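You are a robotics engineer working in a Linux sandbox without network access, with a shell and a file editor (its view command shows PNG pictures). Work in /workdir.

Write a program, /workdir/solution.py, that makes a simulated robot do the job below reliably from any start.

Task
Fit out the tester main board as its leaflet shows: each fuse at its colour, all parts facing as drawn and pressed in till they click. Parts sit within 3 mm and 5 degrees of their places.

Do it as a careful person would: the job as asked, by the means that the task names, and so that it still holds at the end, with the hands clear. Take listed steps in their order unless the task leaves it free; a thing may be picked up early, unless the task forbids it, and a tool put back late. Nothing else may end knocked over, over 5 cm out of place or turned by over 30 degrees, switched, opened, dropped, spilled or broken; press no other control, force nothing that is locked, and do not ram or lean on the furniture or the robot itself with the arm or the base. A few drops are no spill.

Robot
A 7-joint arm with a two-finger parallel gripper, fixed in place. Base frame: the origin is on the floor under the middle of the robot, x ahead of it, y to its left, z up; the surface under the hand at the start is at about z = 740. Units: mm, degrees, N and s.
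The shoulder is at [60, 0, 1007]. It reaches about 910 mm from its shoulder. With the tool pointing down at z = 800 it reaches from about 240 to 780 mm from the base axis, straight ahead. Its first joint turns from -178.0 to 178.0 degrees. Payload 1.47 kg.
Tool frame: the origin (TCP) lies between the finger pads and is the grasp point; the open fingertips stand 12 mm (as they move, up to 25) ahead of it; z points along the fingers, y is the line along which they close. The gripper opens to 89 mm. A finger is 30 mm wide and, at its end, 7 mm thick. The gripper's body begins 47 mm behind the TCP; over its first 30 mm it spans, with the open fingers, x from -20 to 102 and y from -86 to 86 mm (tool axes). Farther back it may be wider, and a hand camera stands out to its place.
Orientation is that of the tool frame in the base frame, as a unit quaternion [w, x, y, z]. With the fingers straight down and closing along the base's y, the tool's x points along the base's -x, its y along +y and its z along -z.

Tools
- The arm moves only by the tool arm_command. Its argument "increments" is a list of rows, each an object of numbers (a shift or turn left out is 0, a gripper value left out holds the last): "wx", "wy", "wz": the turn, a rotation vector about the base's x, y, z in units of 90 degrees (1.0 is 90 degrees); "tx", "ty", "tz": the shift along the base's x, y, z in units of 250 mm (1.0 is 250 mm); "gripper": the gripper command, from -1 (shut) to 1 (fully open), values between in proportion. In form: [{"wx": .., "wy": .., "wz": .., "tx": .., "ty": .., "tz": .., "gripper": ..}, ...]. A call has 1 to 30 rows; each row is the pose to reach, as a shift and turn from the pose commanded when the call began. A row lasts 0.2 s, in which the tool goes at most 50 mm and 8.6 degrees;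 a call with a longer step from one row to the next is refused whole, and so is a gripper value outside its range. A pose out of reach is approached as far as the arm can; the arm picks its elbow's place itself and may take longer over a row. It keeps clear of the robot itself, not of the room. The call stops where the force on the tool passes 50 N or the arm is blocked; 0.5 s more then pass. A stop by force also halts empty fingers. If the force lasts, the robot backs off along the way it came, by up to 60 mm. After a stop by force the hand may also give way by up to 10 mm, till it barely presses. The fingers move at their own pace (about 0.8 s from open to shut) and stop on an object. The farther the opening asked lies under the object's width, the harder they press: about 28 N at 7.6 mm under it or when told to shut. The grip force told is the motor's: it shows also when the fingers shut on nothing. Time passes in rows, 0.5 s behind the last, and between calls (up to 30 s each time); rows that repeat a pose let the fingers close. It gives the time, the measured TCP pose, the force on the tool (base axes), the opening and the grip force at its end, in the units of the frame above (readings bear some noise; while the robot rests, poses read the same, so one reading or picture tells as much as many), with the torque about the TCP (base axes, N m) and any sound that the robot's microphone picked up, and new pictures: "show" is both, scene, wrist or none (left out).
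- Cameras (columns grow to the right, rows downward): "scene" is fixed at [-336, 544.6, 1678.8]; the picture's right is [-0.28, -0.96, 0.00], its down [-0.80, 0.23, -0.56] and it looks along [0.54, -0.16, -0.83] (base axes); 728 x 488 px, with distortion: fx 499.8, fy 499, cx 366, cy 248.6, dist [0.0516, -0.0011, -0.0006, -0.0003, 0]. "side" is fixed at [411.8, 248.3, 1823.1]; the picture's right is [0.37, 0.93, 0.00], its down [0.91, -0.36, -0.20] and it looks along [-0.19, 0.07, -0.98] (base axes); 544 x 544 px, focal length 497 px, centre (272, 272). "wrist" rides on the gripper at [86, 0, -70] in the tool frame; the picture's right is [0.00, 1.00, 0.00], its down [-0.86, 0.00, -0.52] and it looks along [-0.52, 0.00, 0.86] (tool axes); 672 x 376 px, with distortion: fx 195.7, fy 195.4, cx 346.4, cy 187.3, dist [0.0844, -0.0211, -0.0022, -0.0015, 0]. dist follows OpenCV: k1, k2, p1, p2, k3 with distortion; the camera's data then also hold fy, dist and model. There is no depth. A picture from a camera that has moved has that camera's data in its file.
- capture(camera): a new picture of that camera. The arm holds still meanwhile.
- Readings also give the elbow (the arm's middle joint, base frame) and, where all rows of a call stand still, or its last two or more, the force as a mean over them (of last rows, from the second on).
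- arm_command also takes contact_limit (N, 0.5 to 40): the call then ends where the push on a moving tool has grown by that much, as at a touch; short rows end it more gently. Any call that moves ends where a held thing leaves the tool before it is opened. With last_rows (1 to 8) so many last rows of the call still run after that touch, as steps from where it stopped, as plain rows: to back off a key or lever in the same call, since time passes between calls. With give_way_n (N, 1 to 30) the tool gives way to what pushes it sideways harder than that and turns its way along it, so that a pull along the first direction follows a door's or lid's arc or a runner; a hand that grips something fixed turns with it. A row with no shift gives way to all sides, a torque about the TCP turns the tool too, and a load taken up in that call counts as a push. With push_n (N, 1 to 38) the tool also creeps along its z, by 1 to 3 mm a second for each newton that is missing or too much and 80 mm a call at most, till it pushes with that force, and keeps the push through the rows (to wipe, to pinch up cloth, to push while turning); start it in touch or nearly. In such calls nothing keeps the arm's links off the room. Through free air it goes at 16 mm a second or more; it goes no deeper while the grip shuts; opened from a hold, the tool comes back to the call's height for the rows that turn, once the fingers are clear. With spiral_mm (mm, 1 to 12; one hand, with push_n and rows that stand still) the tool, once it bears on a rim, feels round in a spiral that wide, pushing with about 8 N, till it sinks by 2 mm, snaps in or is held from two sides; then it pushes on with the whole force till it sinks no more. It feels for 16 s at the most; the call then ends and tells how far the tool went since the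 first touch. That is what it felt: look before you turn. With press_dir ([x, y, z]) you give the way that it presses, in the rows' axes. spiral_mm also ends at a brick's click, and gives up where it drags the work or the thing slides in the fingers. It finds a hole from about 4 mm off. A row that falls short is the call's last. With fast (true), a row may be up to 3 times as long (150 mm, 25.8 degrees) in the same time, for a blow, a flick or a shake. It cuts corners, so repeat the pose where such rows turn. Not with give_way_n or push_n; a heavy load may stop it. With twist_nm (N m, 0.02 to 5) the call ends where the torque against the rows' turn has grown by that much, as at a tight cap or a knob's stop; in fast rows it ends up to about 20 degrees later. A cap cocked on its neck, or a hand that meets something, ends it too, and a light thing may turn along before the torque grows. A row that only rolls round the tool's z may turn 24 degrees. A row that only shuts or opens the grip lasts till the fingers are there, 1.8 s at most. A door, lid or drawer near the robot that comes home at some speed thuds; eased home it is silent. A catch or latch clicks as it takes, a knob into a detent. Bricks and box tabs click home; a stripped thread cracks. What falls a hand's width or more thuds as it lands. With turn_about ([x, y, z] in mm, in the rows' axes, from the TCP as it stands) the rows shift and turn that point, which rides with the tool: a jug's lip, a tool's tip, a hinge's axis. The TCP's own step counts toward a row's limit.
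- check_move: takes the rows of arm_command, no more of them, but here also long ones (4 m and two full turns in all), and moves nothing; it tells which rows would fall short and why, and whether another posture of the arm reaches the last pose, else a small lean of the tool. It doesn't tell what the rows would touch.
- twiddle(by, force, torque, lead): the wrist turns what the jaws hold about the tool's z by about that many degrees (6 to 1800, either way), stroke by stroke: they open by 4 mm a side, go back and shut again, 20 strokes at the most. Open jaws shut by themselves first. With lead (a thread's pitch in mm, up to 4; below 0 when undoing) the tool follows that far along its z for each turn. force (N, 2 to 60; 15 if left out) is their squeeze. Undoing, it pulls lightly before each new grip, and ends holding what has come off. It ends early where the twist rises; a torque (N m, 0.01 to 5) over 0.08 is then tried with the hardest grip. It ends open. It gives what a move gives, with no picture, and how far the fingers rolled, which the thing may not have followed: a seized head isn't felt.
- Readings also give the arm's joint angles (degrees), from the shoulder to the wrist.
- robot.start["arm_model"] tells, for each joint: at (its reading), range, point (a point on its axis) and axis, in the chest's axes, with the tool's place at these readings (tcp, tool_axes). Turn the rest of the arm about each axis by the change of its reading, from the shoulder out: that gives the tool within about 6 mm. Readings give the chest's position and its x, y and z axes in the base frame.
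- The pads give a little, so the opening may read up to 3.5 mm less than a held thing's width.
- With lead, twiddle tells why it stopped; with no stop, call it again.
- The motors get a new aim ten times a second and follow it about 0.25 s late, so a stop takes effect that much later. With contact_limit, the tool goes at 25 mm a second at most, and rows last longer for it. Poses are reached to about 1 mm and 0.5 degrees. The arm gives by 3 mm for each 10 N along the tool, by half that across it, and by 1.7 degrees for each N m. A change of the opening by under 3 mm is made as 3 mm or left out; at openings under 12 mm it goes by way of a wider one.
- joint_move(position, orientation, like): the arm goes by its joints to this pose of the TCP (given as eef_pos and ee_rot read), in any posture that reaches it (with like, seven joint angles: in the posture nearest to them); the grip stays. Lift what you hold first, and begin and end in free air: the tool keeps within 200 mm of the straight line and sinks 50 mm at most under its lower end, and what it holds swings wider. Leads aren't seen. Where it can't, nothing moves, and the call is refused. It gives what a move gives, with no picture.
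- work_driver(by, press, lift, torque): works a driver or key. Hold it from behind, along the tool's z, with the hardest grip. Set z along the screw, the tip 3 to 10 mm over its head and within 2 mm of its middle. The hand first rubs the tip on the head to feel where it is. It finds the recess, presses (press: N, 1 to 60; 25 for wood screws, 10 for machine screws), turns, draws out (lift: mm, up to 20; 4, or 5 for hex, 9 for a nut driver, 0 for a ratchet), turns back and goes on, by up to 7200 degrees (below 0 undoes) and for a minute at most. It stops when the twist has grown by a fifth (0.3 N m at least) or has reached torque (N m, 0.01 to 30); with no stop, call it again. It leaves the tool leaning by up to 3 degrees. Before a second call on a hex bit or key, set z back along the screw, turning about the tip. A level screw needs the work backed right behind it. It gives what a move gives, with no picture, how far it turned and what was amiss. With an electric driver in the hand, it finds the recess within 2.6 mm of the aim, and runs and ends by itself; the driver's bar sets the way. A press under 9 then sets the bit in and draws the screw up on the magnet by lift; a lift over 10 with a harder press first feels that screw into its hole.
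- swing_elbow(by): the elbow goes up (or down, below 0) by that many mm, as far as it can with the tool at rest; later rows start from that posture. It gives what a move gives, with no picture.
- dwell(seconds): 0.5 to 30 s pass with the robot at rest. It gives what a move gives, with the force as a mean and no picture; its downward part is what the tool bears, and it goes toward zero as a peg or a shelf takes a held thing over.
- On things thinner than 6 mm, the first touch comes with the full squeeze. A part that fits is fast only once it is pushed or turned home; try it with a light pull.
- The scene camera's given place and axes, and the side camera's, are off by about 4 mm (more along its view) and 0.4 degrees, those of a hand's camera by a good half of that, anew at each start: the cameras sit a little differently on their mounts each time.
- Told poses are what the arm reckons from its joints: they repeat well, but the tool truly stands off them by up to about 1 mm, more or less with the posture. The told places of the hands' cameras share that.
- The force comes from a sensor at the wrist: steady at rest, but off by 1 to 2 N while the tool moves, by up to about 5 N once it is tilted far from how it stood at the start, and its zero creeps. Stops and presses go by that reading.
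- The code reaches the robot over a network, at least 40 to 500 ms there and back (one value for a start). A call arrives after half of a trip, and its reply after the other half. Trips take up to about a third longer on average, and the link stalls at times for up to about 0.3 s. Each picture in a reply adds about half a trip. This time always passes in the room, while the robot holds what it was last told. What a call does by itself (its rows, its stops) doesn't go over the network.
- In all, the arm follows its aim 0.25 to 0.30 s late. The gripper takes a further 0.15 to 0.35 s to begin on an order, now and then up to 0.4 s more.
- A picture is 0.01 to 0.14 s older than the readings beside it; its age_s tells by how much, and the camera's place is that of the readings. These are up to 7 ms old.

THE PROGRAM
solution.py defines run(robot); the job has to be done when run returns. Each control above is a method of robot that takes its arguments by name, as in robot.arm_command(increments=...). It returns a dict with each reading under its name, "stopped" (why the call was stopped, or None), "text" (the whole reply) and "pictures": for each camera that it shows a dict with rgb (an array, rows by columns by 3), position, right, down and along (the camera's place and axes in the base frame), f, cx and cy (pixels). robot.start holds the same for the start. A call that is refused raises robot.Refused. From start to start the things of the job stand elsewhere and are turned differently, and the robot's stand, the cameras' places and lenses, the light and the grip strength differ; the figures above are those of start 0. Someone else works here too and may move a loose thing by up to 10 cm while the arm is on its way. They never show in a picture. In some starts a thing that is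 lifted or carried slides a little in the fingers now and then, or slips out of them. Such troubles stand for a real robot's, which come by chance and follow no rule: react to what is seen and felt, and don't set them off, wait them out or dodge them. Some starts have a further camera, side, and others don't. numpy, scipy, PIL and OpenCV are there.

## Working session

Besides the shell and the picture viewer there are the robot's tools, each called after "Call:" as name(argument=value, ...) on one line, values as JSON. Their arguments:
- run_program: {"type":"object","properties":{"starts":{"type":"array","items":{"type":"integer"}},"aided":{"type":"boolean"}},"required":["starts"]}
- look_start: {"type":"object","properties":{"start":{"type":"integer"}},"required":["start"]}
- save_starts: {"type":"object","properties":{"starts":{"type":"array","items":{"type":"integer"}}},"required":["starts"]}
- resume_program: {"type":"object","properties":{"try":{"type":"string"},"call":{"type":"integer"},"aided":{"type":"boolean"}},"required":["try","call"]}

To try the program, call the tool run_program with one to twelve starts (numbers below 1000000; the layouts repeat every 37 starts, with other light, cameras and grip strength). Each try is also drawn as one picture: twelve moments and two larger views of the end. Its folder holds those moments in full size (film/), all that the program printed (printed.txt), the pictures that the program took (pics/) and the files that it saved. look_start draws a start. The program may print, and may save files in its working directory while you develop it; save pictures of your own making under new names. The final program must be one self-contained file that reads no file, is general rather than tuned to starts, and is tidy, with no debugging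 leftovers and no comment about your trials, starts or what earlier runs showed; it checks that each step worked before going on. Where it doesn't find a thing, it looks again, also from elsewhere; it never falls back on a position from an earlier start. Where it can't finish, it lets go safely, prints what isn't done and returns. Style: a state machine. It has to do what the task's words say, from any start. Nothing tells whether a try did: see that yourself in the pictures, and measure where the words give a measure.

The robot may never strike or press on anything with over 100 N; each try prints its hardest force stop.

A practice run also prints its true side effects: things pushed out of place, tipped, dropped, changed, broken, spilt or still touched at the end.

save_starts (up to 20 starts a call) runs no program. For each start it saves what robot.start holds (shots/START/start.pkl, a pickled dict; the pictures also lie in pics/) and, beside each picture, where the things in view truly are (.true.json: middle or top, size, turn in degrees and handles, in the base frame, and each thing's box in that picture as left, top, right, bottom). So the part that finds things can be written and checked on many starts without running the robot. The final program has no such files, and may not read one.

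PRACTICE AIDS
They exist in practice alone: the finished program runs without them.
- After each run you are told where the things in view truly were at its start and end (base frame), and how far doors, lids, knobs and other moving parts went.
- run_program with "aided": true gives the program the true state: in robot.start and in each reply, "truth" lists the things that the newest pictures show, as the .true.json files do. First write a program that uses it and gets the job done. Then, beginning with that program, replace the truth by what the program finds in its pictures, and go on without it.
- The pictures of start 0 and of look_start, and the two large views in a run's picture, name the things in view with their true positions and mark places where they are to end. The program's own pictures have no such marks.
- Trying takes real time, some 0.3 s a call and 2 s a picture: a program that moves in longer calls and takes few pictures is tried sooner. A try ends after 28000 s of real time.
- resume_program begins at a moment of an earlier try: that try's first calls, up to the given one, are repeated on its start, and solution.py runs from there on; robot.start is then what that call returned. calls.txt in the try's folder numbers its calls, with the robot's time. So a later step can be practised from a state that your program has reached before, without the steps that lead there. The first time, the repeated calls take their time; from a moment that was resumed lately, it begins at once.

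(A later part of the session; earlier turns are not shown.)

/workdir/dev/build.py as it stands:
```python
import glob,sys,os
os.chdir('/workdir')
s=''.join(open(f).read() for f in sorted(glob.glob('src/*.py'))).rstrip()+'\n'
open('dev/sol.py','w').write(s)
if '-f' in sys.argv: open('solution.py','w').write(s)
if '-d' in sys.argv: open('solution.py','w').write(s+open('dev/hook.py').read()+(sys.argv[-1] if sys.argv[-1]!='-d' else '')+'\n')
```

```bash
cd /workdir; cat src/50_plan.py
```

```text
# ---------------------------------------------------------------- planning

GRASP = np.dtype([("pose", float, (4, 4)), ("attitude", int), ("span", int), ("width", float),
                  ("hold", float), ("opening", int), ("score", float)])


@lru_cache(None)
def grasps_of(shape):
    """Ways to hold a shape by two opposite sides.

    Each has the tool's pose in the shape's frame, a number for its attitude, the shape's greatest
    span between the fingers, the width gripped, and the side of a square as large as the contact.
    """
    found = []
    for axis in range(3):
        cells = grid(*[[0] if a == axis else np.arange(shape.bounds[0, a] + 0.4, shape.bounds[1, a], 1.5) for a in range(3)])
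        inside = np.delete((cells[:, None] > shape.low - 0.4) & (cells[:, None] < shape.high + 0.4), axis, 2).all(2)
        cells, inside = cells[inside.any(1)], inside[inside.any(1)]
        top, bottom = np.where(inside, shape.high[:, axis], -99).max(1), np.where(inside, shape.low[:, axis], 99).min(1)
        for angle in np.arange(0, 360, 7.5):
            across = np.eye(3)[axis]
            along = about(across, angle) @ np.roll(across, 1)
            side = np.cross(across, along)
            u, v = cells @ side, cells @ along
            offset, tip = grid(np.arange(-18, 19, 3.0), np.r_[5:16:0.75, 16:31:1.5]).T
            middle, tip = offset + u[cells[:, 2] >= 0].mean(), tip + v.min()
            margin = np.minimum(15.5 - abs(u - middle[:, None]), tip[:, None] - v)
            high, low = np.where(margin > -1.5, top, -99).max(1), np.where(margin > -1.5, bottom, 99).min(1)
            snug = np.exp(np.minimum((top - bottom) - (high - low)[:, None], 0) / 2)
            hold = 1.5 * np.sqrt((snug * np.clip(margin / 1.5 + 0.2, 0, 1) * (cells[:, 2] >= 0)).sum(1))
            places = (np.outer(middle, side) + np.outer(tip - finger_tip(np.clip(high - low, 0, 88)), along)
                      + np.outer(high + low, across) / 2)
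            for sign in (1, -1):
                rows = np.zeros(len(hold), GRASP)
                rows["pose"] = pose(np.transpose([sign * side, sign * across, along]), places)
                rows["attitude"], rows["span"], rows["width"], rows["hold"] = len(found), round(shape.size[axis]), high - low, hold
                rows["score"] = 5 * np.minimum(hold / 18, 1) ** 0.5 - abs(offset) / 25 - (tip - v.min()) / 60 - (0, 0.7, 2)[axis]
                found.append(rows[hold > 4.5])
    return np.concatenate(found)


def room(relief, tools, spans, openings):
    """A score for the room that the hand has at each pose; minus infinity where it does not fit."""
    scores = np.full(len(tools), -np.inf)
    upright = (tools[:, 2, 2] < -0.34) & (abs(tools[:, 2, 1]) < 0.75)
    for width, opening in set(zip(spans[upright], openings[upright])):
        fingers, body = finger_points(width, opening), body_points(opening)
        each = np.flatnonzero(upright & (spans == width) & (openings == opening))
        tight = relief.gap(tools[each], fingers, Relief.TIGHT)
        slanted = np.flatnonzero(abs(tools[each, 2, 1]) > 0.08)
        for back in (8, 16, 25):
            on_the_way = relief.gap(backed(tools[each[slanted]], back), fingers, Relief.TIGHT)
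            tight[slanted] = np.minimum(tight[slanted], on_the_way)
        each, tight = each[tight > 0], tight[tight > 0]
        clearance = relief.gap(tools[each], body, Relief.ROOMY)
        each, tight, clearance = (values[clearance > 4] for values in (each, tight, clearance))
        scores[each] = (np.minimum(tight, 2.5) / 6 + np.minimum(clearance, 16) / 12
                        + 1.5 * (relief.gap(tools[each], fingers, Relief.SNUG) > 0)
                        + 0.5 * (relief.gap(tools[each], fingers, Relief.ROOMY) > 0)
                        - 3.5 * (1.1 + tools[each, 2, 2]) ** 2 - 4 * tools[each, 2, 1] ** 2 - 3.7)
    return scores


def best_of_each(groups, scores, count):
    """The numbers of the best member of each group, the best first."""
    order = np.argsort(-scores)[:np.isfinite(scores).sum()]
    return order[np.sort(np.unique(groups[order], return_index=True)[1])][:count]


def resting(shape, down):
    """The pose of a shape on the table over the origin, with one of its directions pointing down."""
    T = pose(swing(np.array(down), -Z)) @ pose(p=-shape.middle)
    return lifted(T, TABLE - shape.lowest(T))


def on_bare_table(T, grasps, play):
    return grasps["score"] + room(Relief([]), T @ grasps["pose"], grasps["span"], grasps["span"] + play)


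@lru_cache(None)
def sequels(shape, down, for_seat):
    """The best grasps on a resting shape; to go on to a seat they have to come from near its top."""
    grasps = grasps_of(shape)
    scores = on_bare_table(resting(shape, down), grasps, 14) - 5 * for_seat * grasps["pose"][:, 2, 2]
    return grasps[best_of_each(grasps["attitude"], scores, 4 if for_seat else 16)]


def touches(part, tools, width):
    """Grasps of a width from poses of the tool in the bench frame."""
    grasps = np.zeros(len(tools), GRASP)
    grasps["pose"], grasps["attitude"] = inv(part.pose) @ tools, np.arange(len(tools))
    grasps["span"] = grasps["width"] = width
    return grasps


class Plan:
    """To take a part with a grasp and bring it to a goal, which is a seat or a place on the table.

    `manner` names the state that deals with the part once the hand is over it.
    """

    def __init__(self, part, grasp, goal, seat, postures, score=0, manner="pick"):
        self.part, self.grasp, self.goal, self.seat, self.score = part, grasp.copy(), goal, seat, score
        (self.pick_posture, self.place_posture), self.manner = postures, manner


class Planner:
    """Finds ways to move one part; one that is in the way has to leave its place."""
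    RELEASE = 8

    def __init__(self, arm, scene, part, in_the_way=False):
        self.arm, self.scene, self.part, self.shape, self.in_the_way = arm, scene, part, part.shape, in_the_way
        self.relief = arm.relief(scene.bodies(part))
        self.picks, self.postures = np.zeros(0, GRASP), {}

    def handiness(self, tools, spans, openings):
        """The room for the hand at some poses, less a rough cost of stretching or folding the arm."""
        reach = norm(tools[:, :3, 3] - 250 * tools[:, :3, 2] - self.arm.model.shoulder, axis=1)
        return room(self.relief, tools, spans, openings) - (np.maximum(abs(reach - 470) - 180, 0) / 70) ** 2

    def skewed(self, grasps, skew):
        """Grasps turned about the vertical, which take the part by its edges."""
        grasps["pose"] = inv(self.part.pose) @ nudged(self.part.pose, (0, 0, 0, 0, 0, skew), self.shape.middle) @ grasps["pose"]
        across = inv(grasps["pose"])[:, 1] @ np.c_[self.shape.corners.reshape(-1, 3), np.ones(8 * len(self.shape.low))].T
        grasps["span"], grasps["width"] = np.minimum(4 * np.ceil(abs(across).max(1) / 2), 74), np.nan
        grasps["score"] -= np.maximum(12 - grasps["hold"], 0) * abs(skew) / 60
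        return grasps

    def find_picks(self, skew=0):
        """Lists the grasps by which the part can be lifted from where it lies."""
        grasps = grasps_of(self.shape).copy()
        if self.scene.wedge(self.part) is not None:
            upright = (self.part.pose @ grasps["pose"])[:, 2, 2] < -0.95
            return self.rate(grasps[upright & (grasps["span"] > 20)])
        return self.rate(self.skewed(grasps[grasps["hold"] > 7], skew) if skew else grasps)

    def rate(self, grasps, plays=((14, 0), (8, 0.6), (4, 1.6))):
        """Lists those of some grasps that the arm can take, with an opening, a score and a posture for each."""
        tools, fits = self.part.pose @ grasps["pose"], np.full(len(grasps), -np.inf)
        for play, cost in plays:
            tight = np.flatnonzero(fits < -1.2 - cost)
            score = self.handiness(tools[tight], grasps["span"][tight], grasps["span"][tight] + play) - cost
            better = tight[score > fits[tight]]
            fits[better], grasps["opening"][better] = score[score > fits[tight]], grasps["span"][better] + play
        grasps["score"] += fits
        for failed in self.part.failed_grasps:
            grasps["score"] -= 2 * np.exp(-(angle_between(tools, failed) / 25) ** 2)
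        leaders = best_of_each(grasps["attitude"], grasps["score"], 90)
        cost = np.full(grasps["attitude"].max() + 1, np.inf)
        if len(leaders):
            q, strain = self.arm.postures(tools[leaders], self.relief)
            cost[grasps["attitude"][leaders]] = strain.min(1)
            self.postures = dict(zip(grasps["attitude"][leaders], q[np.arange(len(q)), strain.argmin(1)]))
        grasps["score"] -= cost[grasps["attitude"]]
        self.picks = grasps[np.isfinite(grasps["score"])]
        return self

    def holding(self, plan):
        """Leaves only the grasp that the hand has on the part."""
        self.picks, self.postures = np.array([plan.grasp]), {plan.grasp["attitude"]: plan.pick_posture}
        return self

    def best(self, grasps, goals, scores, groups, seat=None, manner="pick"):
        """The best plan among pairs of a grasp and a goal, once the room and the reach there count."""
        tools = goals @ grasps["pose"]
        scores = scores + self.handiness(tools, grasps["span"], grasps["span"] + self.RELEASE)
        leaders = best_of_each(groups, scores, 36)
        if len(leaders):
            q, strain = self.arm.postures(tools[leaders], self.relief)
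            first = np.array([self.postures[attitude] for attitude in grasps["attitude"][leaders]])
            total = scores[leaders, None] - strain - (abs(q - first[:, None]).max(2) / 250) ** 2
            i, j = np.unravel_index(total.argmax(), total.shape)
            if np.isfinite(total[i, j]):
                grasp, goal = grasps[leaders[i]], goals[leaders[i]]
                return Plan(self.part, grasp, goal, seat, (first[i], q[i, j]), total[i, j], manner)

    def insertion(self, seat):
        """A plan that takes the part straight to a seat."""
        firm = self.picks[(self.picks["hold"] > 5.5) & (self.picks["score"] > self.picks["score"].max() - 6)]
        turns = [np.eye(4), HALF_TURN][:1 + self.part.kind.reversible]
        grasps, flip = np.tile(firm, len(turns)), np.repeat(np.arange(len(turns)), len(firm))
        scores = grasps["score"] + np.minimum(grasps["hold"] - 10, 0) / 4
        return self.best(grasps, (seat @ turns)[flip], scores, 2 * grasps["attitude"] + flip, seat)

    def spots(self):
        """Places on the bare table, well apart, and a score for each."""
        free = cv2.distanceTransform((self.relief.height[0] < TABLE + 1).astype(np.uint8), cv2.DIST_L2, 5)
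        places = grid(np.arange(-375, 361, 5), np.arange(-145, 181, 5))
        clear, way = free[tuple((places - Relief.CORNER).astype(int).T)], norm(places - self.part.middle[:2], axis=1)
        reach = norm(places - self.arm.model.shoulder[:2], axis=1)
        brink = np.minimum(places[:, 1] - BENCH.bounds[0, 1], BENCH.bounds[1, 0] - places[:, 0])
        scores = (np.minimum(clear - 40, 0) / 12 + np.minimum(brink - 60, 0) / 25 - way / 700
                  - (np.maximum(abs(reach - 470) - 120, 0) / 120) ** 2 - 3 * (self.in_the_way & (way < 70)))
        scores[(clear < self.shape.size.max() / 2 + 6) | (places[:, 1] > 50) & (abs(places[:, 0]) < 280)] = -np.inf
        chosen = []
        while len(chosen) < 7 and np.isfinite(scores.max()):
            chosen.append((places[scores.argmax()], scores.max()))
            scores[norm(places - chosen[-1][0], axis=1) < 70] = -np.inf
        return chosen

    def prospects(self, goals, down, for_seat=True):
        """How handy the part is to take up at each of some poses with a direction pointing down."""
        again = sequels(self.shape, down, for_seat)
        tools, spans = (goals[:, None] @ again["pose"]).reshape(-1, 4, 4), np.tile(again["span"], len(goals))
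        return self.handiness(tools, spans, spans + (14 if for_seat else 8)).reshape(len(goals), -1).max(1)

    def parking(self, downs, cost=0):
        """A plan that sets the part down, handy to take up again, with one of some directions pointing down."""
        options, spots = [], self.spots()
        for down in map(tuple, downs):
            rest = resting(self.shape, down)
            picks = best_of_each(self.picks["attitude"], on_bare_table(rest, self.picks, self.RELEASE), 8)
            goals = [(pose(about(Z, yaw), (*place, 0)) @ rest, worth) for place, worth in spots for yaw in range(0, 360, 30)]
            if len(picks) and goals:
                later = self.prospects(np.array([goal for goal, _ in goals]), down)
                later = np.maximum(later - max(later.max(), -3), -5)
                options += [(i, goal, worth + bonus) for i in picks for (goal, worth), bonus in zip(goals, later)]
        if options:
            each, goals, worth = map(np.array, zip(*options))
            for former in self.part.places + [self.part.pose]:
                worth -= 3 * (norm((goals - former)[:, :3, 3], axis=1) < 60) * (angle_between(goals, former) < 50)
            return self.best(self.picks[each], goals, self.picks["score"][each] + worth - cost, np.arange(len(each)))

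    def steady_rests(self):
        """The ways to rest that are square and not too tall; the low controller also settles from a slant."""
        rests = self.shape.rests
        slants = -about(Y, (-20, 20)) @ Z if self.shape is CONTROLLER else rests[:0]
        return np.concatenate([rests[(abs(rests).max(1) > 0.97) & (abs(rests) @ self.shape.size < 45)], slants])

    def shifting(self, cost=0):
        """A plan that sets the part down elsewhere, as nearly the same way up as it can rest."""
        rests = self.steady_rests()
        likeness = -rests @ self.part.pose[2, :3]
        return self.parking(rests[likeness > likeness.max() - 0.3], cost)

    def turns_left(self, down):
        """How often a part that rests with a direction pointing down has to be set down anew."""
        return 1.0 * (abs(down[..., 1]) < 0.7) if self.part.kind.reversible else np.round(down[..., 2] + 1)

    def idling(self):
        """The cost of a move that turns the part no nearer to its seat."""
        return 0 if self.in_the_way else 3 + 4 * self.part.moves

    def plan(self, seats):
        """The best plan with the listed grasps, counting each further handling against it; None if there is none."""
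        if not len(self.picks):
            return None
        plans, now = [], self.turns_left(-self.part.pose[2, :3])
        for plan in filter(None, map(self.insertion, seats)):
            plans.append(plan)
            if plan.score > 1.5:
                return plan
        rests = self.steady_rests()
        turns = self.turns_left(rests) + 0.25 * (abs(rests[:, 0]) > 0.5)
        for left in np.unique(turns):
            cost = 1.5 + 2.5 * (left - np.clip(now - 1, 0, left)) + (left >= now) * self.idling()
            if all(plan.score < self.picks["score"].max() - cost for plan in plans):
                plans += filter(None, [self.parking(rests[turns == left], cost)])
        return best_plan(plans)

    def fetching(self):
        """The best plan that takes the part askew, to set it down where it is handier."""
        return best_plan(self.find_picks(skew).shifting(6 + self.idling()) for skew in (-40, -20, 20, 40))

    def dragging(self):
        """A plan that slides the part over the table, under the shut fingers, to where it is handier."""
        shape, T, middle = self.shape, self.part.pose, self.part.middle
        top = Relief([(shape, T)]).height[(Relief.SNUG, *(middle[:2] - Relief.CORNER).astype(int))]
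        if shape.lowest(T) > TABLE + 2.5:
            return None
        leans = turn([0 * X] + [angle * axis for angle in (-40, -20, 20, 40) for axis in (X, Y)])
        R = (about(Z, np.arange(0, 360, 30))[:, None] @ leans @ DOWNWARD).reshape(-1, 3, 3)
        low_edges = -np.sign(R[:, 2].round(2)) * (15.5, 7, finger_tip(0))
        tools = pose(R, np.r_[middle[:2], top]) @ pose(p=-low_edges)
        picks = self.rate(touches(self.part, tools, 0), [(0, 0)]).picks
        changes = grid(*[np.arange(-75, 76, 15)] * 2, [0], [0], [0], (0, -45, 45, -90, 90))
        shares = np.linspace(0, 1, 11)
        paths = nudged(T, changes[:, None] * shares[:, None], shape.middle)
        rubbing = (self.relief.gaps(paths, shape.wire(5)[0], Relief.TIGHT) < -2.5).sum(2)
        ends = apply(paths[:, -1], shape.middle[None])[:, 0]
        free = (rubbing <= rubbing[:, :1] * (shares < 0.45)).all(1) & (ends[:, 0] < 365) & (ends[:, 1] > -150)
        if not len(picks) or not free.any():
            return None
        goals = paths[free, -1]
        worth = self.prospects(goals, tuple(-T[2, :3]), False) - abs(changes[free]).sum(1) / 120 - 4 - self.idling()
        each, best = grid(range(len(picks)), np.argsort(-worth)[:10]).T.astype(int)
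        halfway = room(self.relief, paths[free, 5][best] @ picks["pose"][each], picks["span"][each], picks["span"][each])
        scores = picks["score"][each] + worth[best] + halfway / 4
        return self.best(picks[each], goals[best], scores, np.arange(len(each)), manner="drag")

    def slide_out(self):
        """The least level shift that takes the held part from under anything that overhangs it."""
        shifts = grid(*[np.arange(-12, 13, 2)] * 2, [1.5])
        moves = pose(p=shifts)
        free = self.relief.gap(moves @ self.part.pose, self.shape.wire(5)[0], Relief.TIGHT) > -3
        free &= self.relief.gap(moves @ self.arm.tool, finger_points(*[round(self.arm.width)] * 2), Relief.TIGHT) > -1
        if free.any() and self.shape.lowest(self.part.pose) < TABLE + 3:
            return shifts[free][norm(shifts[free], axis=1).argmin(), :2]
        return np.zeros(2)

    def sidesteps(self):
        """Small level shifts of the held part, those into the most open space first."""
        shifts = 5 * np.array([X, -X, Y, -Y])
        gaps = self.relief.gaps(pose(p=2 * shifts + 4 * Z) @ self.part.pose, self.shape.wire(5)[0], Relief.SNUG)
        return shifts[np.argsort((gaps < 0).sum(1)), :2]


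def best_plan(plans):
    return max(filter(None, plans), key=lambda plan: plan.score, default=None)
```

```bash
cd /workdir; python3 dev/build.py -d; tail -3 solution.py | cut -c1-150
```

```text
def _sh(t,a,ref=np.eye(4)):
    r=a.reply; print(t,_dev(a.tool,ref).round(1),(a.bench[:3,:3].T@r['contact_force']).round(1),a.width,round(r['time']),(r['stopped'] or '')[:50],*[l
```

Call:
run_program(starts=[75,83,94,80,85,76,78,88,77,84])

```text
start 75: the program ran to its end; ended at 2052 s after 1196 calls; force stops 0; side effects: none; picture: runs/040_start75/film.png
truly, at the start (base frame, mm): load module middle [697.0, 373.0, 754.0], turned 45.0 degrees; load module middle [547.0, 410.0, 754.0], turned -148.0 degrees; load module middle [672.0, 245.0, 754.0], turned 60.0 degrees; load module middle [359.0, 380.0, 754.0], turned -124.0 degrees; blue relay middle [327.0, 783.0, 751.0], turned 78.0 degrees; blue relay middle [105.0, 677.0, 751.0], turned 135.0 degrees; blue relay middle [250.0, 495.0, 751.0], turned -10.0 degrees; blue relay middle [317.0, 633.0, 760.0], turned 172.0 degrees; green blade fuse middle [194.0, 531.0, 744.0], turned -30.0 degrees; red blade fuse middle [71.0, 651.0, 744.0], turned -45.0 degrees; yellow blade fuse middle [231.0, 646.0, 765.0], turned -45.0 degrees; orange blade fuse middle [172.0, 661.0, 765.0], turned -128.0 degrees; green terminal block middle [551.0, 169.0, 747.0], turned 85.0 degrees; green terminal block middle [465.0, 519.0, 768.0], turned 38.0 degrees; green terminal block middle [389.0, 316.0, 747.0], turned 162.0 degrees; green terminal block middle [496.0, 389.0, 759.0], turned 142.0 degrees
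truly, at the end (base frame, mm): load module middle [404.0, 577.0, 770.0], turned -45.0 degrees; load module middle [444.0, 536.0, 770.0], turned -45.0 degrees; load module middle [364.0, 616.0, 770.0], turned -45.0 degrees; load module middle [483.0, 497.0, 770.0], turned -45.0 degrees; blue relay middle [456.0, 470.0, 778.0], turned -45.0 degrees; blue relay middle [416.0, 509.0, 778.0], turned -45.0 degrees; blue relay middle [336.0, 588.0, 778.0], turned -45.0 degrees; blue relay middle [376.0, 549.0, 778.0], turned -45.0 degrees; green blade fuse middle [309.0, 561.0, 773.0], turned 135.0 degrees; red blade fuse middle [348.0, 521.0, 773.0], turned 135.0 degrees; yellow blade fuse middle [388.0, 482.0, 773.0], turned -45.0 degrees; orange blade fuse middle [428.0, 442.0, 774.0], turned 135.0 degrees; green terminal block middle [401.0, 415.0, 771.0], turned -45.0 degrees; green terminal block middle [282.0, 534.0, 771.0], turned -45.0 degrees; green terminal block middle [361.0, 455.0, 771.0], turned -45.0 degrees; green terminal block middle [322.0, 494.0, 771.0], turned -45.0 degrees
hang: the part slipped out of the fingers
hang: the part slipped out of the fingers
carry: stopped while lifting
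All parts are fitted.

start 83: the program ran to its end; ended at 4291 s after 1262 calls; force stops 0; side effects: none; picture: runs/040_start83/film.png
truly, at the start (base frame, mm): load module middle [513.0, -61.0, 754.0], turned 178.0 degrees; load module middle [295.0, 18.0, 754.0], turned -121.0 degrees; load module middle [388.0, -49.0, 752.0], turned 161.0 degrees; load module middle [327.0, -219.0, 754.0], turned -125.0 degrees; blue relay middle [304.0, 275.0, 751.0], turned 148.0 degrees; blue relay middle [323.0, 134.0, 754.0], turned -61.0 degrees; blue relay middle [301.0, 174.0, 751.0], turned 62.0 degrees; blue relay middle [337.0, 478.0, 754.0], turned 11.0 degrees; green blade fuse middle [383.0, 343.0, 765.0], turned -90.0 degrees; red blade fuse middle [405.0, 492.0, 744.0], turned -38.0 degrees; yellow blade fuse middle [369.0, 298.0, 744.0], turned 85.0 degrees; orange blade fuse middle [469.0, 397.0, 765.0], turned -1.0 degrees; green terminal block middle [548.0, -184.0, 747.0], turned 96.0 degrees; green terminal block middle [444.0, -225.0, 747.0], turned 78.0 degrees; green terminal block middle [288.0, -88.0, 747.0], turned 90.0 degrees; green terminal block middle [272.0, -144.0, 747.0], turned 0.0 degrees
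truly, at the end (base frame, mm): load module middle [493.0, 61.0, 770.0], turned -90.0 degrees; load module middle [493.0, 229.0, 770.0], turned -90.0 degrees; load module middle [493.0, 117.0, 770.0], turned -90.0 degrees; load module middle [493.0, 173.0, 770.0], turned -90.0 degrees; blue relay middle [454.0, 173.0, 779.0], turned -90.0 degrees; blue relay middle [454.0, 116.0, 778.0], turned -90.0 degrees; blue relay middle [454.0, 229.0, 778.0], turned -90.0 degrees; blue relay middle [454.0, 60.0, 778.0], turned -90.0 degrees; green blade fuse middle [415.0, 228.0, 773.0], turned -90.0 degrees; red blade fuse middle [415.0, 172.0, 774.0], turned 90.0 degrees; yellow blade fuse middle [415.0, 116.0, 773.0], turned 90.0 degrees; orange blade fuse middle [415.0, 60.0, 773.0], turned -90.0 degrees; green terminal block middle [377.0, 172.0, 771.0], turned -90.0 degrees; green terminal block middle [377.0, 116.0, 771.0], turned -90.0 degrees; green terminal block middle [377.0, 60.0, 771.0], turned -90.0 degrees; green terminal block middle [377.0, 228.0, 771.0], turned -90.0 degrees
carry: the part slipped out of the fingers
insert: something is in the way of the orange fuse
carry: the part slipped out of the fingers
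align: the terminal block does not show in the fingers
All parts are fitted.

start 94: the program ran to its end; ended at 4498 s after 1702 calls; force stops 0; side effects: none; picture: runs/040_start94/film.png
truly, at the start (base frame, mm): load module middle [447.0, 157.0, 754.0], turned 18.0 degrees; load module middle [636.0, 226.0, 754.0], turned -158.0 degrees; load module middle [296.0, 308.0, 754.0], turned -70.0 degrees; load module middle [498.0, 345.0, 752.0], turned 32.0 degrees; blue relay middle [173.0, 742.0, 751.0], turned 130.0 degrees; blue relay middle [377.0, 569.0, 765.0], turned -129.0 degrees; blue relay middle [277.0, 598.0, 756.0], turned -144.0 degrees; blue relay middle [297.0, 779.0, 751.0], turned -89.0 degrees; green blade fuse middle [138.0, 583.0, 765.0], turned 45.0 degrees; red blade fuse middle [151.0, 655.0, 765.0], turned -45.0 degrees; yellow blade fuse middle [256.0, 377.0, 744.0], turned -129.0 degrees; orange blade fuse middle [12.0, 607.0, 744.0], turned 30.0 degrees; green terminal block middle [659.0, 389.0, 747.0], turned -16.0 degrees; green terminal block middle [406.0, 370.0, 761.0], turned 122.0 degrees; green terminal block middle [543.0, 156.0, 747.0], turned -154.0 degrees; green terminal block middle [701.0, 319.0, 747.0], turned 69.0 degrees
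truly, at the end (base frame, mm): load module middle [408.0, 501.0, 770.0], turned -45.0 degrees; load module middle [447.0, 462.0, 770.0], turned -45.0 degrees; load module middle [329.0, 581.0, 770.0], turned -45.0 degrees; load module middle [368.0, 541.0, 770.0], turned -46.0 degrees; blue relay middle [380.0, 474.0, 778.0], turned -45.0 degrees; blue relay middle [301.0, 553.0, 778.0], turned -45.0 degrees; blue relay middle [341.0, 514.0, 778.0], turned -45.0 degrees; blue relay middle [297.0, 779.0, 751.0], turned -89.0 degrees; green blade fuse middle [273.0, 526.0, 773.0], turned -45.0 degrees; red blade fuse middle [313.0, 486.0, 773.0], turned -45.0 degrees; yellow blade fuse middle [353.0, 446.0, 773.0], turned 135.0 degrees; orange blade fuse middle [393.0, 406.0, 773.0], turned 135.0 degrees; green terminal block middle [326.0, 419.0, 771.0], turned -45.0 degrees; green terminal block middle [366.0, 380.0, 771.0], turned -45.0 degrees; green terminal block middle [247.0, 499.0, 771.0], turned -45.0 degrees; green terminal block middle [286.0, 459.0, 771.0], turned -45.0 degrees
carry: the part slipped out of the fingers
insert: something is in the way of the green fuse
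insert: something is in the way of the green fuse
insert: something is in the way of the green fuse
Not fitted: 1 relay

start 80: the program ran to its end; ended at 1714 s after 1038 calls; force stops 1, the hardest at 50 N; side effects: none; picture: runs/040_start80/film.png
truly, at the start (base frame, mm): load module middle [541.0, 192.0, 769.0], turned 105.0 degrees; load module middle [374.0, 24.0, 754.0], turned -161.0 degrees; load module middle [467.0, -161.0, 754.0], turned 1.0 degrees; load module middle [569.0, 11.0, 754.0], turned -105.0 degrees; blue relay middle [570.0, 324.0, 761.0], turned -158.0 degrees; blue relay middle [638.0, 522.0, 751.0], turned 78.0 degrees; blue relay middle [399.0, 265.0, 751.0], turned -151.0 degrees; blue relay middle [625.0, 191.0, 763.0], turned 66.0 degrees; green blade fuse middle [428.0, 323.0, 744.0], turned 51.0 degrees; red blade fuse middle [472.0, 505.0, 744.0], turned 154.0 degrees; yellow blade fuse middle [515.0, 343.0, 744.0], turned -167.0 degrees; orange blade fuse middle [414.0, 503.0, 744.0], turned -163.0 degrees; green terminal block middle [400.0, 90.0, 747.0], turned -119.0 degrees; green terminal block middle [538.0, 88.0, 768.0], turned -28.0 degrees; green terminal block middle [584.0, 251.0, 763.0], turned -2.0 degrees; green terminal block middle [555.0, -188.0, 747.0], turned -161.0 degrees
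truly, at the end (base frame, mm): load module middle [593.0, 279.0, 770.0], turned -90.0 degrees; load module middle [593.0, 166.0, 770.0], turned -90.0 degrees; load module middle [592.0, 222.0, 770.0], turned -90.0 degrees; load module middle [592.0, 110.0, 770.0], turned -90.0 degrees; blue relay middle [554.0, 223.0, 778.0], turned -90.0 degrees; blue relay middle [554.0, 111.0, 778.0], turned -90.0 degrees; blue relay middle [554.0, 279.0, 778.0], turned -90.0 degrees; blue relay middle [554.0, 166.0, 779.0], turned -90.0 degrees; green blade fuse middle [515.0, 279.0, 773.0], turned 90.0 degrees; red blade fuse middle [515.0, 222.0, 774.0], turned 90.0 degrees; yellow blade fuse middle [515.0, 167.0, 774.0], turned 90.0 degrees; orange blade fuse middle [515.0, 111.0, 773.0], turned 90.0 degrees; green terminal block middle [477.0, 110.0, 771.0], turned -90.0 degrees; green terminal block middle [477.0, 278.0, 771.0], turned -90.0 degrees; green terminal block middle [477.0, 222.0, 771.0], turned -90.0 degrees; green terminal block middle [477.0, 166.0, 771.0], turned -90.0 degrees
pull: the part slipped out of the fingers
All parts are fitted.

start 85: the program ran to its end; ended at 2391 s after 1331 calls; force stops 18, the hardest at 50 N; side effects: none; picture: runs/040_start85/film.png
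truly, at the start (base frame, mm): load module middle [307.0, 384.0, 768.0], turned 87.0 degrees; load module middle [363.0, 182.0, 754.0], turned -166.0 degrees; load module middle [373.0, 395.0, 758.0], turned -119.0 degrees; load module middle [609.0, 350.0, 754.0], turned -78.0 degrees; blue relay middle [234.0, 599.0, 775.0], turned -48.0 degrees; blue relay middle [196.0, 662.0, 757.0], turned -59.0 degrees; blue relay middle [28.0, 778.0, 751.0], turned -166.0 degrees; blue relay middle [121.0, 439.0, 751.0], turned -42.0 degrees; green blade fuse middle [81.0, 528.0, 744.0], turned -140.0 degrees; red blade fuse middle [-25.0, 733.0, 744.0], turned 27.0 degrees; yellow blade fuse middle [90.0, 646.0, 765.0], turned -45.0 degrees; orange blade fuse middle [18.0, 665.0, 765.0], turned -45.0 degrees; green terminal block middle [186.0, 367.0, 747.0], turned -62.0 degrees; green terminal block middle [469.0, 172.0, 747.0], turned 173.0 degrees; green terminal block middle [298.0, 213.0, 747.0], turned 133.0 degrees; green terminal block middle [379.0, 225.0, 747.0], turned 34.0 degrees
truly, at the end (base frame, mm): load module middle [262.0, 576.0, 770.0], turned -45.0 degrees; load module middle [302.0, 537.0, 770.0], turned -45.0 degrees; load module middle [341.0, 497.0, 770.0], turned -45.0 degrees; load module middle [222.0, 616.0, 770.0], turned -46.0 degrees; blue relay middle [195.0, 589.0, 778.0], turned -45.0 degrees; blue relay middle [314.0, 470.0, 778.0], turned -45.0 degrees; blue relay middle [274.0, 510.0, 778.0], turned -45.0 degrees; blue relay middle [235.0, 549.0, 778.0], turned -45.0 degrees; green blade fuse middle [167.0, 561.0, 773.0], turned 135.0 degrees; red blade fuse middle [207.0, 521.0, 773.0], turned 135.0 degrees; yellow blade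 fuse middle [247.0, 482.0, 773.0], turned -45.0 degrees; orange blade fuse middle [286.0, 442.0, 773.0], turned -45.0 degrees; green terminal block middle [141.0, 534.0, 771.0], turned -45.0 degrees; green terminal block middle [220.0, 455.0, 771.0], turned -45.0 degrees; green terminal block middle [180.0, 494.0, 771.0], turned -45.0 degrees; green terminal block middle [260.0, 415.0, 771.0], turned -45.0 degrees
pull: the part slipped out of the fingers
pull: the part slipped out of the fingers
pull: the part slipped out of the fingers
pull: the part slipped out of the fingers
pull: the part slipped out of the fingers
pull: the part slipped out of the fingers
carry: the part slipped out of the fingers
All parts are fitted.

start 76: the program ran to its end; ended at 2366 s after 1691 calls; force stops 0; side effects: none; picture: runs/040_start76/film.png
truly, at the start (base frame, mm): load module middle [278.0, 296.0, 756.0], turned 51.0 degrees; load module middle [474.0, 362.0, 768.0], turned 29.0 degrees; load module middle [721.0, 257.0, 754.0], turned -79.0 degrees; load module middle [407.0, 284.0, 768.0], turned -167.0 degrees; blue relay middle [238.0, 365.0, 754.0], turned -47.0 degrees; blue relay middle [262.0, 539.0, 751.0], turned 88.0 degrees; blue relay middle [205.0, 361.0, 751.0], turned -35.0 degrees; blue relay middle [20.0, 554.0, 751.0], turned -64.0 degrees; green blade fuse middle [128.0, 401.0, 744.0], turned 64.0 degrees; red blade fuse middle [151.0, 585.0, 765.0], turned -45.0 degrees; yellow blade fuse middle [229.0, 498.0, 744.0], turned -65.0 degrees; orange blade fuse middle [140.0, 647.0, 744.0], turned -78.0 degrees; green terminal block middle [269.0, 255.0, 747.0], turned -23.0 degrees; green terminal block middle [637.0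, 121.0, 747.0], turned 54.0 degrees; green terminal block middle [361.0, 237.0, 747.0], turned -103.0 degrees; green terminal block middle [442.0, 89.0, 747.0], turned 66.0 degrees
truly, at the end (base frame, mm): load module middle [448.0, 391.0, 770.0], turned -45.0 degrees; load module middle [328.0, 510.0, 770.0], turned -45.0 degrees; load module middle [408.0, 430.0, 770.0], turned -46.0 degrees; load module middle [368.0, 470.0, 770.0], turned -45.0 degrees; blue relay middle [420.0, 363.0, 778.0], turned -45.0 degrees; blue relay middle [341.0, 443.0, 778.0], turned -45.0 degrees; blue relay middle [301.0, 483.0, 778.0], turned -45.0 degrees; blue relay middle [381.0, 404.0, 778.0], turned -45.0 degrees; green blade fuse middle [274.0, 455.0, 774.0], turned 135.0 degrees; red blade fuse middle [313.0, 415.0, 774.0], turned -45.0 degrees; yellow blade fuse middle [353.0, 375.0, 773.0], turned 135.0 degrees; orange blade fuse middle [393.0, 336.0, 774.0], turned 135.0 degrees; green terminal block middle [326.0, 349.0, 771.0], turned -45.0 degrees; green terminal block middle [366.0, 309.0, 771.0], turned -45.0 degrees; green terminal block middle [286.0, 388.0, 771.0], turned -45.0 degrees; green terminal block middle [247.0, 428.0, 771.0], turned -45.0 degrees
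set_down: the part slipped out of the fingers
carry: stopped while lifting
carry: the part slipped out of the fingers
carry: the part slipped out of the fingers
Not fitted: 1 controller

start 78: the program did not end by itself; ended at 1669 s after 1011 calls; force stops 0; side effects: tb plug1 is still touched; picture: runs/040_start78/film.png
truly, at the start (base frame, mm): load module middle [606.0, 351.0, 754.0], turned 141.0 degrees; load module middle [624.0, 298.0, 754.0], turned -102.0 degrees; load module middle [369.0, 297.0, 754.0], turned 70.0 degrees; load module middle [262.0, 313.0, 754.0], turned 177.0 degrees; blue relay middle [83.0, 486.0, 751.0], turned 178.0 degrees; blue relay middle [302.0, 503.0, 775.0], turned -158.0 degrees; blue relay middle [193.0, 784.0, 751.0], turned -152.0 degrees; blue relay middle [101.0, 767.0, 751.0], turned -88.0 degrees; green blade fuse middle [99.0, 584.0, 765.0], turned -45.0 degrees; red blade fuse middle [70.0, 744.0, 744.0], turned -45.0 degrees; yellow blade fuse middle [228.0, 614.0, 744.0], turned -122.0 degrees; orange blade fuse middle [54.0, 629.0, 765.0], turned -45.0 degrees; green terminal block middle [231.0, 374.0, 749.0], turned 104.0 degrees; green terminal block middle [198.0, 337.0, 747.0], turned -31.0 degrees; green terminal block middle [167.0, 411.0, 747.0], turned -119.0 degrees; green terminal block middle [436.0, 347.0, 747.0], turned 55.0 degrees
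truly, at the end (base frame, mm): load module middle [258.0, 581.0, 770.0], turned -45.0 degrees; load module middle [337.0, 501.0, 770.0], turned -45.0 degrees; load module middle [377.0, 461.0, 770.0], turned -45.0 degrees; load module middle [297.0, 541.0, 770.0], turned -45.0 degrees; blue relay middle [270.0, 514.0, 778.0], turned -45.0 degrees; blue relay middle [230.0, 553.0, 778.0], turned -45.0 degrees; blue relay middle [349.0, 434.0, 778.0], turned -45.0 degrees; blue relay middle [310.0, 474.0, 778.0], turned -45.0 degrees; green blade fuse middle [203.0, 526.0, 773.0], turned -45.0 degrees; red blade fuse middle [243.0, 486.0, 773.0], turned 135.0 degrees; yellow blade fuse middle [282.0, 446.0, 773.0], turned 135.0 degrees; orange blade fuse middle [321.0, 407.0, 773.0], turned -45.0 degrees; green terminal block middle [231.0, 374.0, 749.0], turned 104.0 degrees; green terminal block middle [96.0, 485.0, 768.0], turned -15.0 degrees; green terminal block middle [176.0, 499.0, 771.0], turned -45.0 degrees; green terminal block middle [436.0, 347.0, 747.0], turned 55.0 degrees
lift: the yellow fuse does not come up
set_down: something is in the way of the yellow fuse

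start 88: the program ran to its end; ended at 1955 s after 1344 calls; force stops 0; side effects: none; picture: runs/040_start88/film.png
truly, at the start (base frame, mm): load module middle [296.0, -300.0, 754.0], turned 57.0 degrees; load module middle [297.0, -198.0, 754.0], turned -10.0 degrees; load module middle [298.0, -144.0, 754.0], turned 46.0 degrees; load module middle [563.0, -266.0, 754.0], turned -103.0 degrees; blue relay middle [338.0, 124.0, 760.0], turned -86.0 degrees; blue relay middle [549.0, 261.0, 751.0], turned 6.0 degrees; blue relay middle [352.0, -14.0, 765.0], turned -177.0 degrees; blue relay middle [315.0, 370.0, 751.0], turned 117.0 degrees; green blade fuse middle [383.0, 243.0, 765.0], turned -90.0 degrees; red blade fuse middle [420.0, 307.0, 765.0], turned -90.0 degrees; yellow blade fuse middle [497.0, 195.0, 744.0], turned -38.0 degrees; orange blade fuse middle [583.0, 349.0, 744.0], turned 167.0 degrees; green terminal block middle [361.0, -352.0, 747.0], turned -122.0 degrees; green terminal block middle [272.0, -46.0, 747.0], turned 153.0 degrees; green terminal block middle [519.0, -141.0, 747.0], turned 93.0 degrees; green terminal block middle [280.0, -238.0, 747.0], turned 4.0 degrees
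truly, at the end (base frame, mm): load module middle [493.0, 72.0, 770.0], turned -90.0 degrees; load module middle [493.0, 129.0, 770.0], turned -90.0 degrees; load module middle [493.0, -40.0, 770.0], turned -90.0 degrees; load module middle [493.0, 16.0, 770.0], turned -89.0 degrees; blue relay middle [454.0, 16.0, 778.0], turned -90.0 degrees; blue relay middle [455.0, -40.0, 778.0], turned -90.0 degrees; blue relay middle [454.0, 129.0, 778.0], turned -90.0 degrees; blue relay middle [454.0, 72.0, 778.0], turned -90.0 degrees; green blade fuse middle [415.0, 128.0, 774.0], turned -90.0 degrees; red blade fuse middle [415.0, 72.0, 773.0], turned -90.0 degrees; yellow blade fuse middle [471.0, -175.0, 744.0], turned -120.0 degrees; orange blade fuse middle [415.0, -40.0, 773.0], turned 90.0 degrees; green terminal block middle [377.0, 72.0, 771.0], turned -90.0 degrees; green terminal block middle [377.0, 16.0, 771.0], turned -90.0 degrees; green terminal block middle [377.0, -40.0, 771.0], turned -90.0 degrees; green terminal block middle [377.0, 128.0, 771.0], turned -90.0 degrees
carry: the part slipped out of the fingers
Not fitted: 1 yellow fuse

start 77: the program ran to its end; ended at 1659 s after 992 calls; force stops 0; side effects: none; picture: runs/040_start77/film.png
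truly, at the start (base frame, mm): load module middle [627.0, 173.0, 754.0], turned 14.0 degrees; load module middle [523.0, 194.0, 754.0], turned -160.0 degrees; load module middle [525.0, 426.0, 768.0], turned -74.0 degrees; load module middle [418.0, 281.0, 754.0], turned 118.0 degrees; blue relay middle [241.0, 519.0, 751.0], turned 127.0 degrees; blue relay middle [122.0, 653.0, 751.0], turned -11.0 degrees; blue relay middle [526.0, 515.0, 757.0], turned 47.0 degrees; blue relay middle [98.0, 564.0, 751.0], turned -44.0 degrees; green blade fuse middle [277.0, 451.0, 744.0], turned -37.0 degrees; red blade fuse middle [170.0, 495.0, 744.0], turned -130.0 degrees; yellow blade fuse middle [321.0, 591.0, 748.0], turned 66.0 degrees; orange blade fuse middle [177.0, 570.0, 758.0], turned -137.0 degrees; green terminal block middle [709.0, 293.0, 747.0], turned 134.0 degrees; green terminal block middle [504.0, 348.0, 761.0], turned -45.0 degrees; green terminal block middle [477.0, 288.0, 749.0], turned -162.0 degrees; green terminal block middle [761.0, 306.0, 747.0], turned -165.0 degrees
truly, at the end (base frame, mm): load module middle [438.0, 541.0, 770.0], turned -45.0 degrees; load module middle [518.0, 462.0, 770.0], turned -45.0 degrees; load module middle [399.0, 581.0, 770.0], turned -44.0 degrees; load module middle [479.0, 501.0, 770.0], turned -45.0 degrees; blue relay middle [451.0, 474.0, 778.0], turned -45.0 degrees; blue relay middle [412.0, 514.0, 778.0], turned -45.0 degrees; blue relay middle [490.0, 434.0, 778.0], turned -45.0 degrees; blue relay middle [372.0, 553.0, 778.0], turned -45.0 degrees; green blade fuse middle [344.0, 526.0, 773.0], turned 135.0 degrees; red blade fuse middle [384.0, 486.0, 773.0], turned 135.0 degrees; yellow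 blade fuse middle [423.0, 447.0, 773.0], turned 135.0 degrees; orange blade fuse middle [463.0, 407.0, 774.0], turned 135.0 degrees; green terminal block middle [436.0, 380.0, 771.0], turned -45.0 degrees; green terminal block middle [357.0, 459.0, 771.0], turned -45.0 degrees; green terminal block middle [317.0, 499.0, 771.0], turned -45.0 degrees; green terminal block middle [397.0, 419.0, 771.0], turned -45.0 degrees
All parts are fitted.

start 84: the program ran to its end; ended at 1851 s after 1146 calls; force stops 0; side effects: none; picture: runs/040_start84/film.png
truly, at the start (base frame, mm): load module middle [495.0, 404.0, 760.0], turned 3.0 degrees; load module middle [428.0, 151.0, 754.0], turned -141.0 degrees; load module middle [142.0, 386.0, 753.0], turned 18.0 degrees; load module middle [596.0, 251.0, 754.0], turned -51.0 degrees; blue relay middle [199.0, 746.0, 751.0], turned 5.0 degrees; blue relay middle [53.0, 736.0, 751.0], turned 155.0 degrees; blue relay middle [146.0, 551.0, 751.0], turned -109.0 degrees; blue relay middle [300.0, 593.0, 758.0], turned 45.0 degrees; green blade fuse middle [68.0, 455.0, 744.0], turned -145.0 degrees; red blade fuse middle [80.0, 655.0, 765.0], turned -45.0 degrees; yellow blade fuse middle [127.0, 482.0, 744.0], turned -120.0 degrees; orange blade fuse middle [-59.0, 616.0, 744.0], turned 7.0 degrees; green terminal block middle [516.0, 206.0, 747.0], turned 138.0 degrees; green terminal block middle [203.0, 337.0, 747.0], turned -110.0 degrees; green terminal block middle [372.0, 502.0, 761.0], turned -77.0 degrees; green terminal block middle [607.0, 399.0, 747.0], turned 80.0 degrees
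truly, at the end (base frame, mm): load module middle [377.0, 462.0, 770.0], turned -45.0 degrees; load module middle [337.0, 502.0, 770.0], turned -45.0 degrees; load module middle [257.0, 580.0, 770.0], turned -45.0 degrees; load module middle [298.0, 541.0, 770.0], turned -45.0 degrees; blue relay middle [270.0, 514.0, 778.0], turned -45.0 degrees; blue relay middle [349.0, 434.0, 778.0], turned -45.0 degrees; blue relay middle [230.0, 553.0, 778.0], turned -45.0 degrees; blue relay middle [309.0, 474.0, 778.0], turned -45.0 degrees; green blade fuse middle [203.0, 526.0, 773.0], turned 135.0 degrees; red blade fuse middle [242.0, 486.0, 774.0], turned -45.0 degrees; yellow blade fuse middle [282.0, 446.0, 773.0], turned 135.0 degrees; orange blade fuse middle [322.0, 407.0, 773.0], turned 135.0 degrees; green terminal block middle [255.0, 419.0, 771.0], turned -45.0 degrees; green terminal block middle [176.0, 499.0, 771.0], turned -45.0 degrees; green terminal block middle [216.0, 459.0, 771.0], turned -45.0 degrees; green terminal block middle [295.0, 380.0, 771.0], turned -45.0 degrees
carry: the part slipped out of the fingers
All parts are fitted.
```

```bash
cd /workdir; cat dev/lg.py; cat runs/040_start78/printed.txt | tail -20; tail -20 runs/040_start78/log.txt | cut -c1-220; for s in 75 83 94 80 85 76 78 88 77 84; do tail -1 runs/040_start$s/log.txt; done
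```

```text
import sys,glob,re
"""condensed log: drops the lines of steps that went as planned"""
for d in [a for a in sys.argv[1:] if a[0]!='-']:
  for f in sorted(glob.glob(f'/workdir/runs/{d}*/log.txt')):
    print('=====',f.split('/')[-2]); groups=[[]]
    for l in open(f):
        if 'PLAN' in l or l.startswith(('END','SURVEY')): groups.append([])
        groups[-1].append(l.rstrip())
    ok=0
    for g in groups:
        keep=[]
        for l in g[1:] if g and 'PLAN' in g[0] else g:
            s=l.split()
            if s[0]=='confirm' and s[2]=='True' and max(map(abs,eval(s[3])))<2.5: continue
            if s[0]=='inhand' and max(map(abs,eval(s[2])))<1.5 and float(s[4])+2.5*float(s[6])>1.2: continue
            if s[0]=='push' and s[1]=='True': continue
            if s[0]=='seat' and s[1]=='True' or s[0]=='refused' or s[0]=='SPIRAL' and '-s' not in sys.argv or s[:3]==['push','False','8'] and '-s' not in sys.argv: continue
            if s[0]=='swing' and s[1]=='True' and 'heard' not in l: continue
            keep.append(l.replace('np.float64','').replace('stopped in row','stop').replace(': the force on the tool chang',''))
        if keep:
            if ok: print(f'({ok} fine)'); ok=0
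            print('\n'.join(x[:175] for x in ([g[0]] if 'PLAN' in g[0] else [])+keep))
        else: ok+=bool(g)
lift: the yellow fuse does not come up
set_down: something is in the way of the yellow fuse
  refused it found no way there; nothing moved
  swing False [70,-0,-1,140,-73,15,-88] [82,20,-18,113,-24,87,148] []
  inhand 122 [0.3,-0,0.2,0,0,0] c 0.62 e 0.72 a 819 w 29.20 [2.6,2.6,2,1.6]
  push True 30 from [-0.6,-0.4,8.8] to [-0.3,-0.3,-0.5,0.3,0.2,-0] 12s Fmax [1.4,-3.1,15.4] 
[1505s] PLAN yellow fuse [-159,57,-11] up[0.0,-1.0,0.1] x h6 +14 -27>60 s-4.5 IN 4 cpu0
  confirm 123 True [-2.6,-0.8,-1.1] q [3.9,3.8] a 655
[1511s] PLAN yellow fuse [-162,57,-11] up[0.0,-1.0,0.1] x h6 +14 -27>60 s-5.0 IN 4 cpu0
  confirm 124 True [-0.6,-0.3,0.1] q [3.6,3.7] a 648
  inhand 125 [0.1,0.7,0.1,0,-0,0] c 2.53 e 0.52 a 374 w 29.20 [2.9,3,3.5]
  push True 30 from [-0.1,1.7,8.8] to [-0.2,1.2,-0.9,0.3,0,0.1] 12s Fmax [0.5,-3.2,16] 
[1560s] PLAN terminal block [-53,-126,-7] up[0.0,1.0,-0.0] x h10 +14 -38>52 s-0.7 park[-55,-130]up[0,0,1] cpu2 q 4.46 l 783
  confirm 126 True [0.2,0.5,-0.1] q [4.8,4.8] a 752
  inhand 127 [-0.5,0.3,-0.4,0,0,0] c 2.25 e 0.65 a 487 w 30.80 [3.2,2.9,3.4]
[1596s] PLAN terminal block [-55,-130,0] up[0.0,0.0,1.0] x h16 +14 0>0 s4.3 IN -108 cpu1
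  confirm 128 True [-1.2,0.6,-0.2] q [4.7,4.7] a 724
  inhand 129 [-0.2,0.1,-0.2,0,0,0] c 2.34 e 0.42 a 801 w 30.80 [3.7,3.2,4.2]
  push True 30 from [-0,-0.9,5.2] to [0.2,-0.7,0.2,0.5,-0,0.1] 12s Fmax [2,-3.4,19.4] 
[1644s] PLAN terminal block [21,-157,-7] up[0.0,1.0,0.0] x h15 +14 0>0 s-2.9 park[-158,-120]up[0,1,0] cpu2 q 4.44 l 727
  confirm 130 True [0,-0.2,0.4] q [4.7,4.7] a 870
  inhand 131 [-0.3,0.3,-0.2,0,0,0] c 2.63 e 0.51 a 824 w 30.80 [4.3,3.9,4.4]
END 2052.10 pictures 146 cpu 105.25 troubles 3
END 4291.10 pictures 135 cpu 106.45 troubles 4
END 4497.50 pictures 221 cpu 161.12 troubles 4
END 1713.80 pictures 103 cpu 76.89 troubles 1
END 2391.00 pictures 143 cpu 118.07 troubles 7
END 2365.90 pictures 247 cpu 187.18 troubles 4
  inhand 131 [-0.3,0.3,-0.2,0,0,0] c 2.63 e 0.51 a 824 w 30.80 [4.3,3.9,4.4]
END 1954.80 pictures 171 cpu 134.90 troubles 1
END 1659.00 pictures 104 cpu 89.97 troubles 0
END 1850.50 pictures 137 cpu 125.57 troubles 1
```

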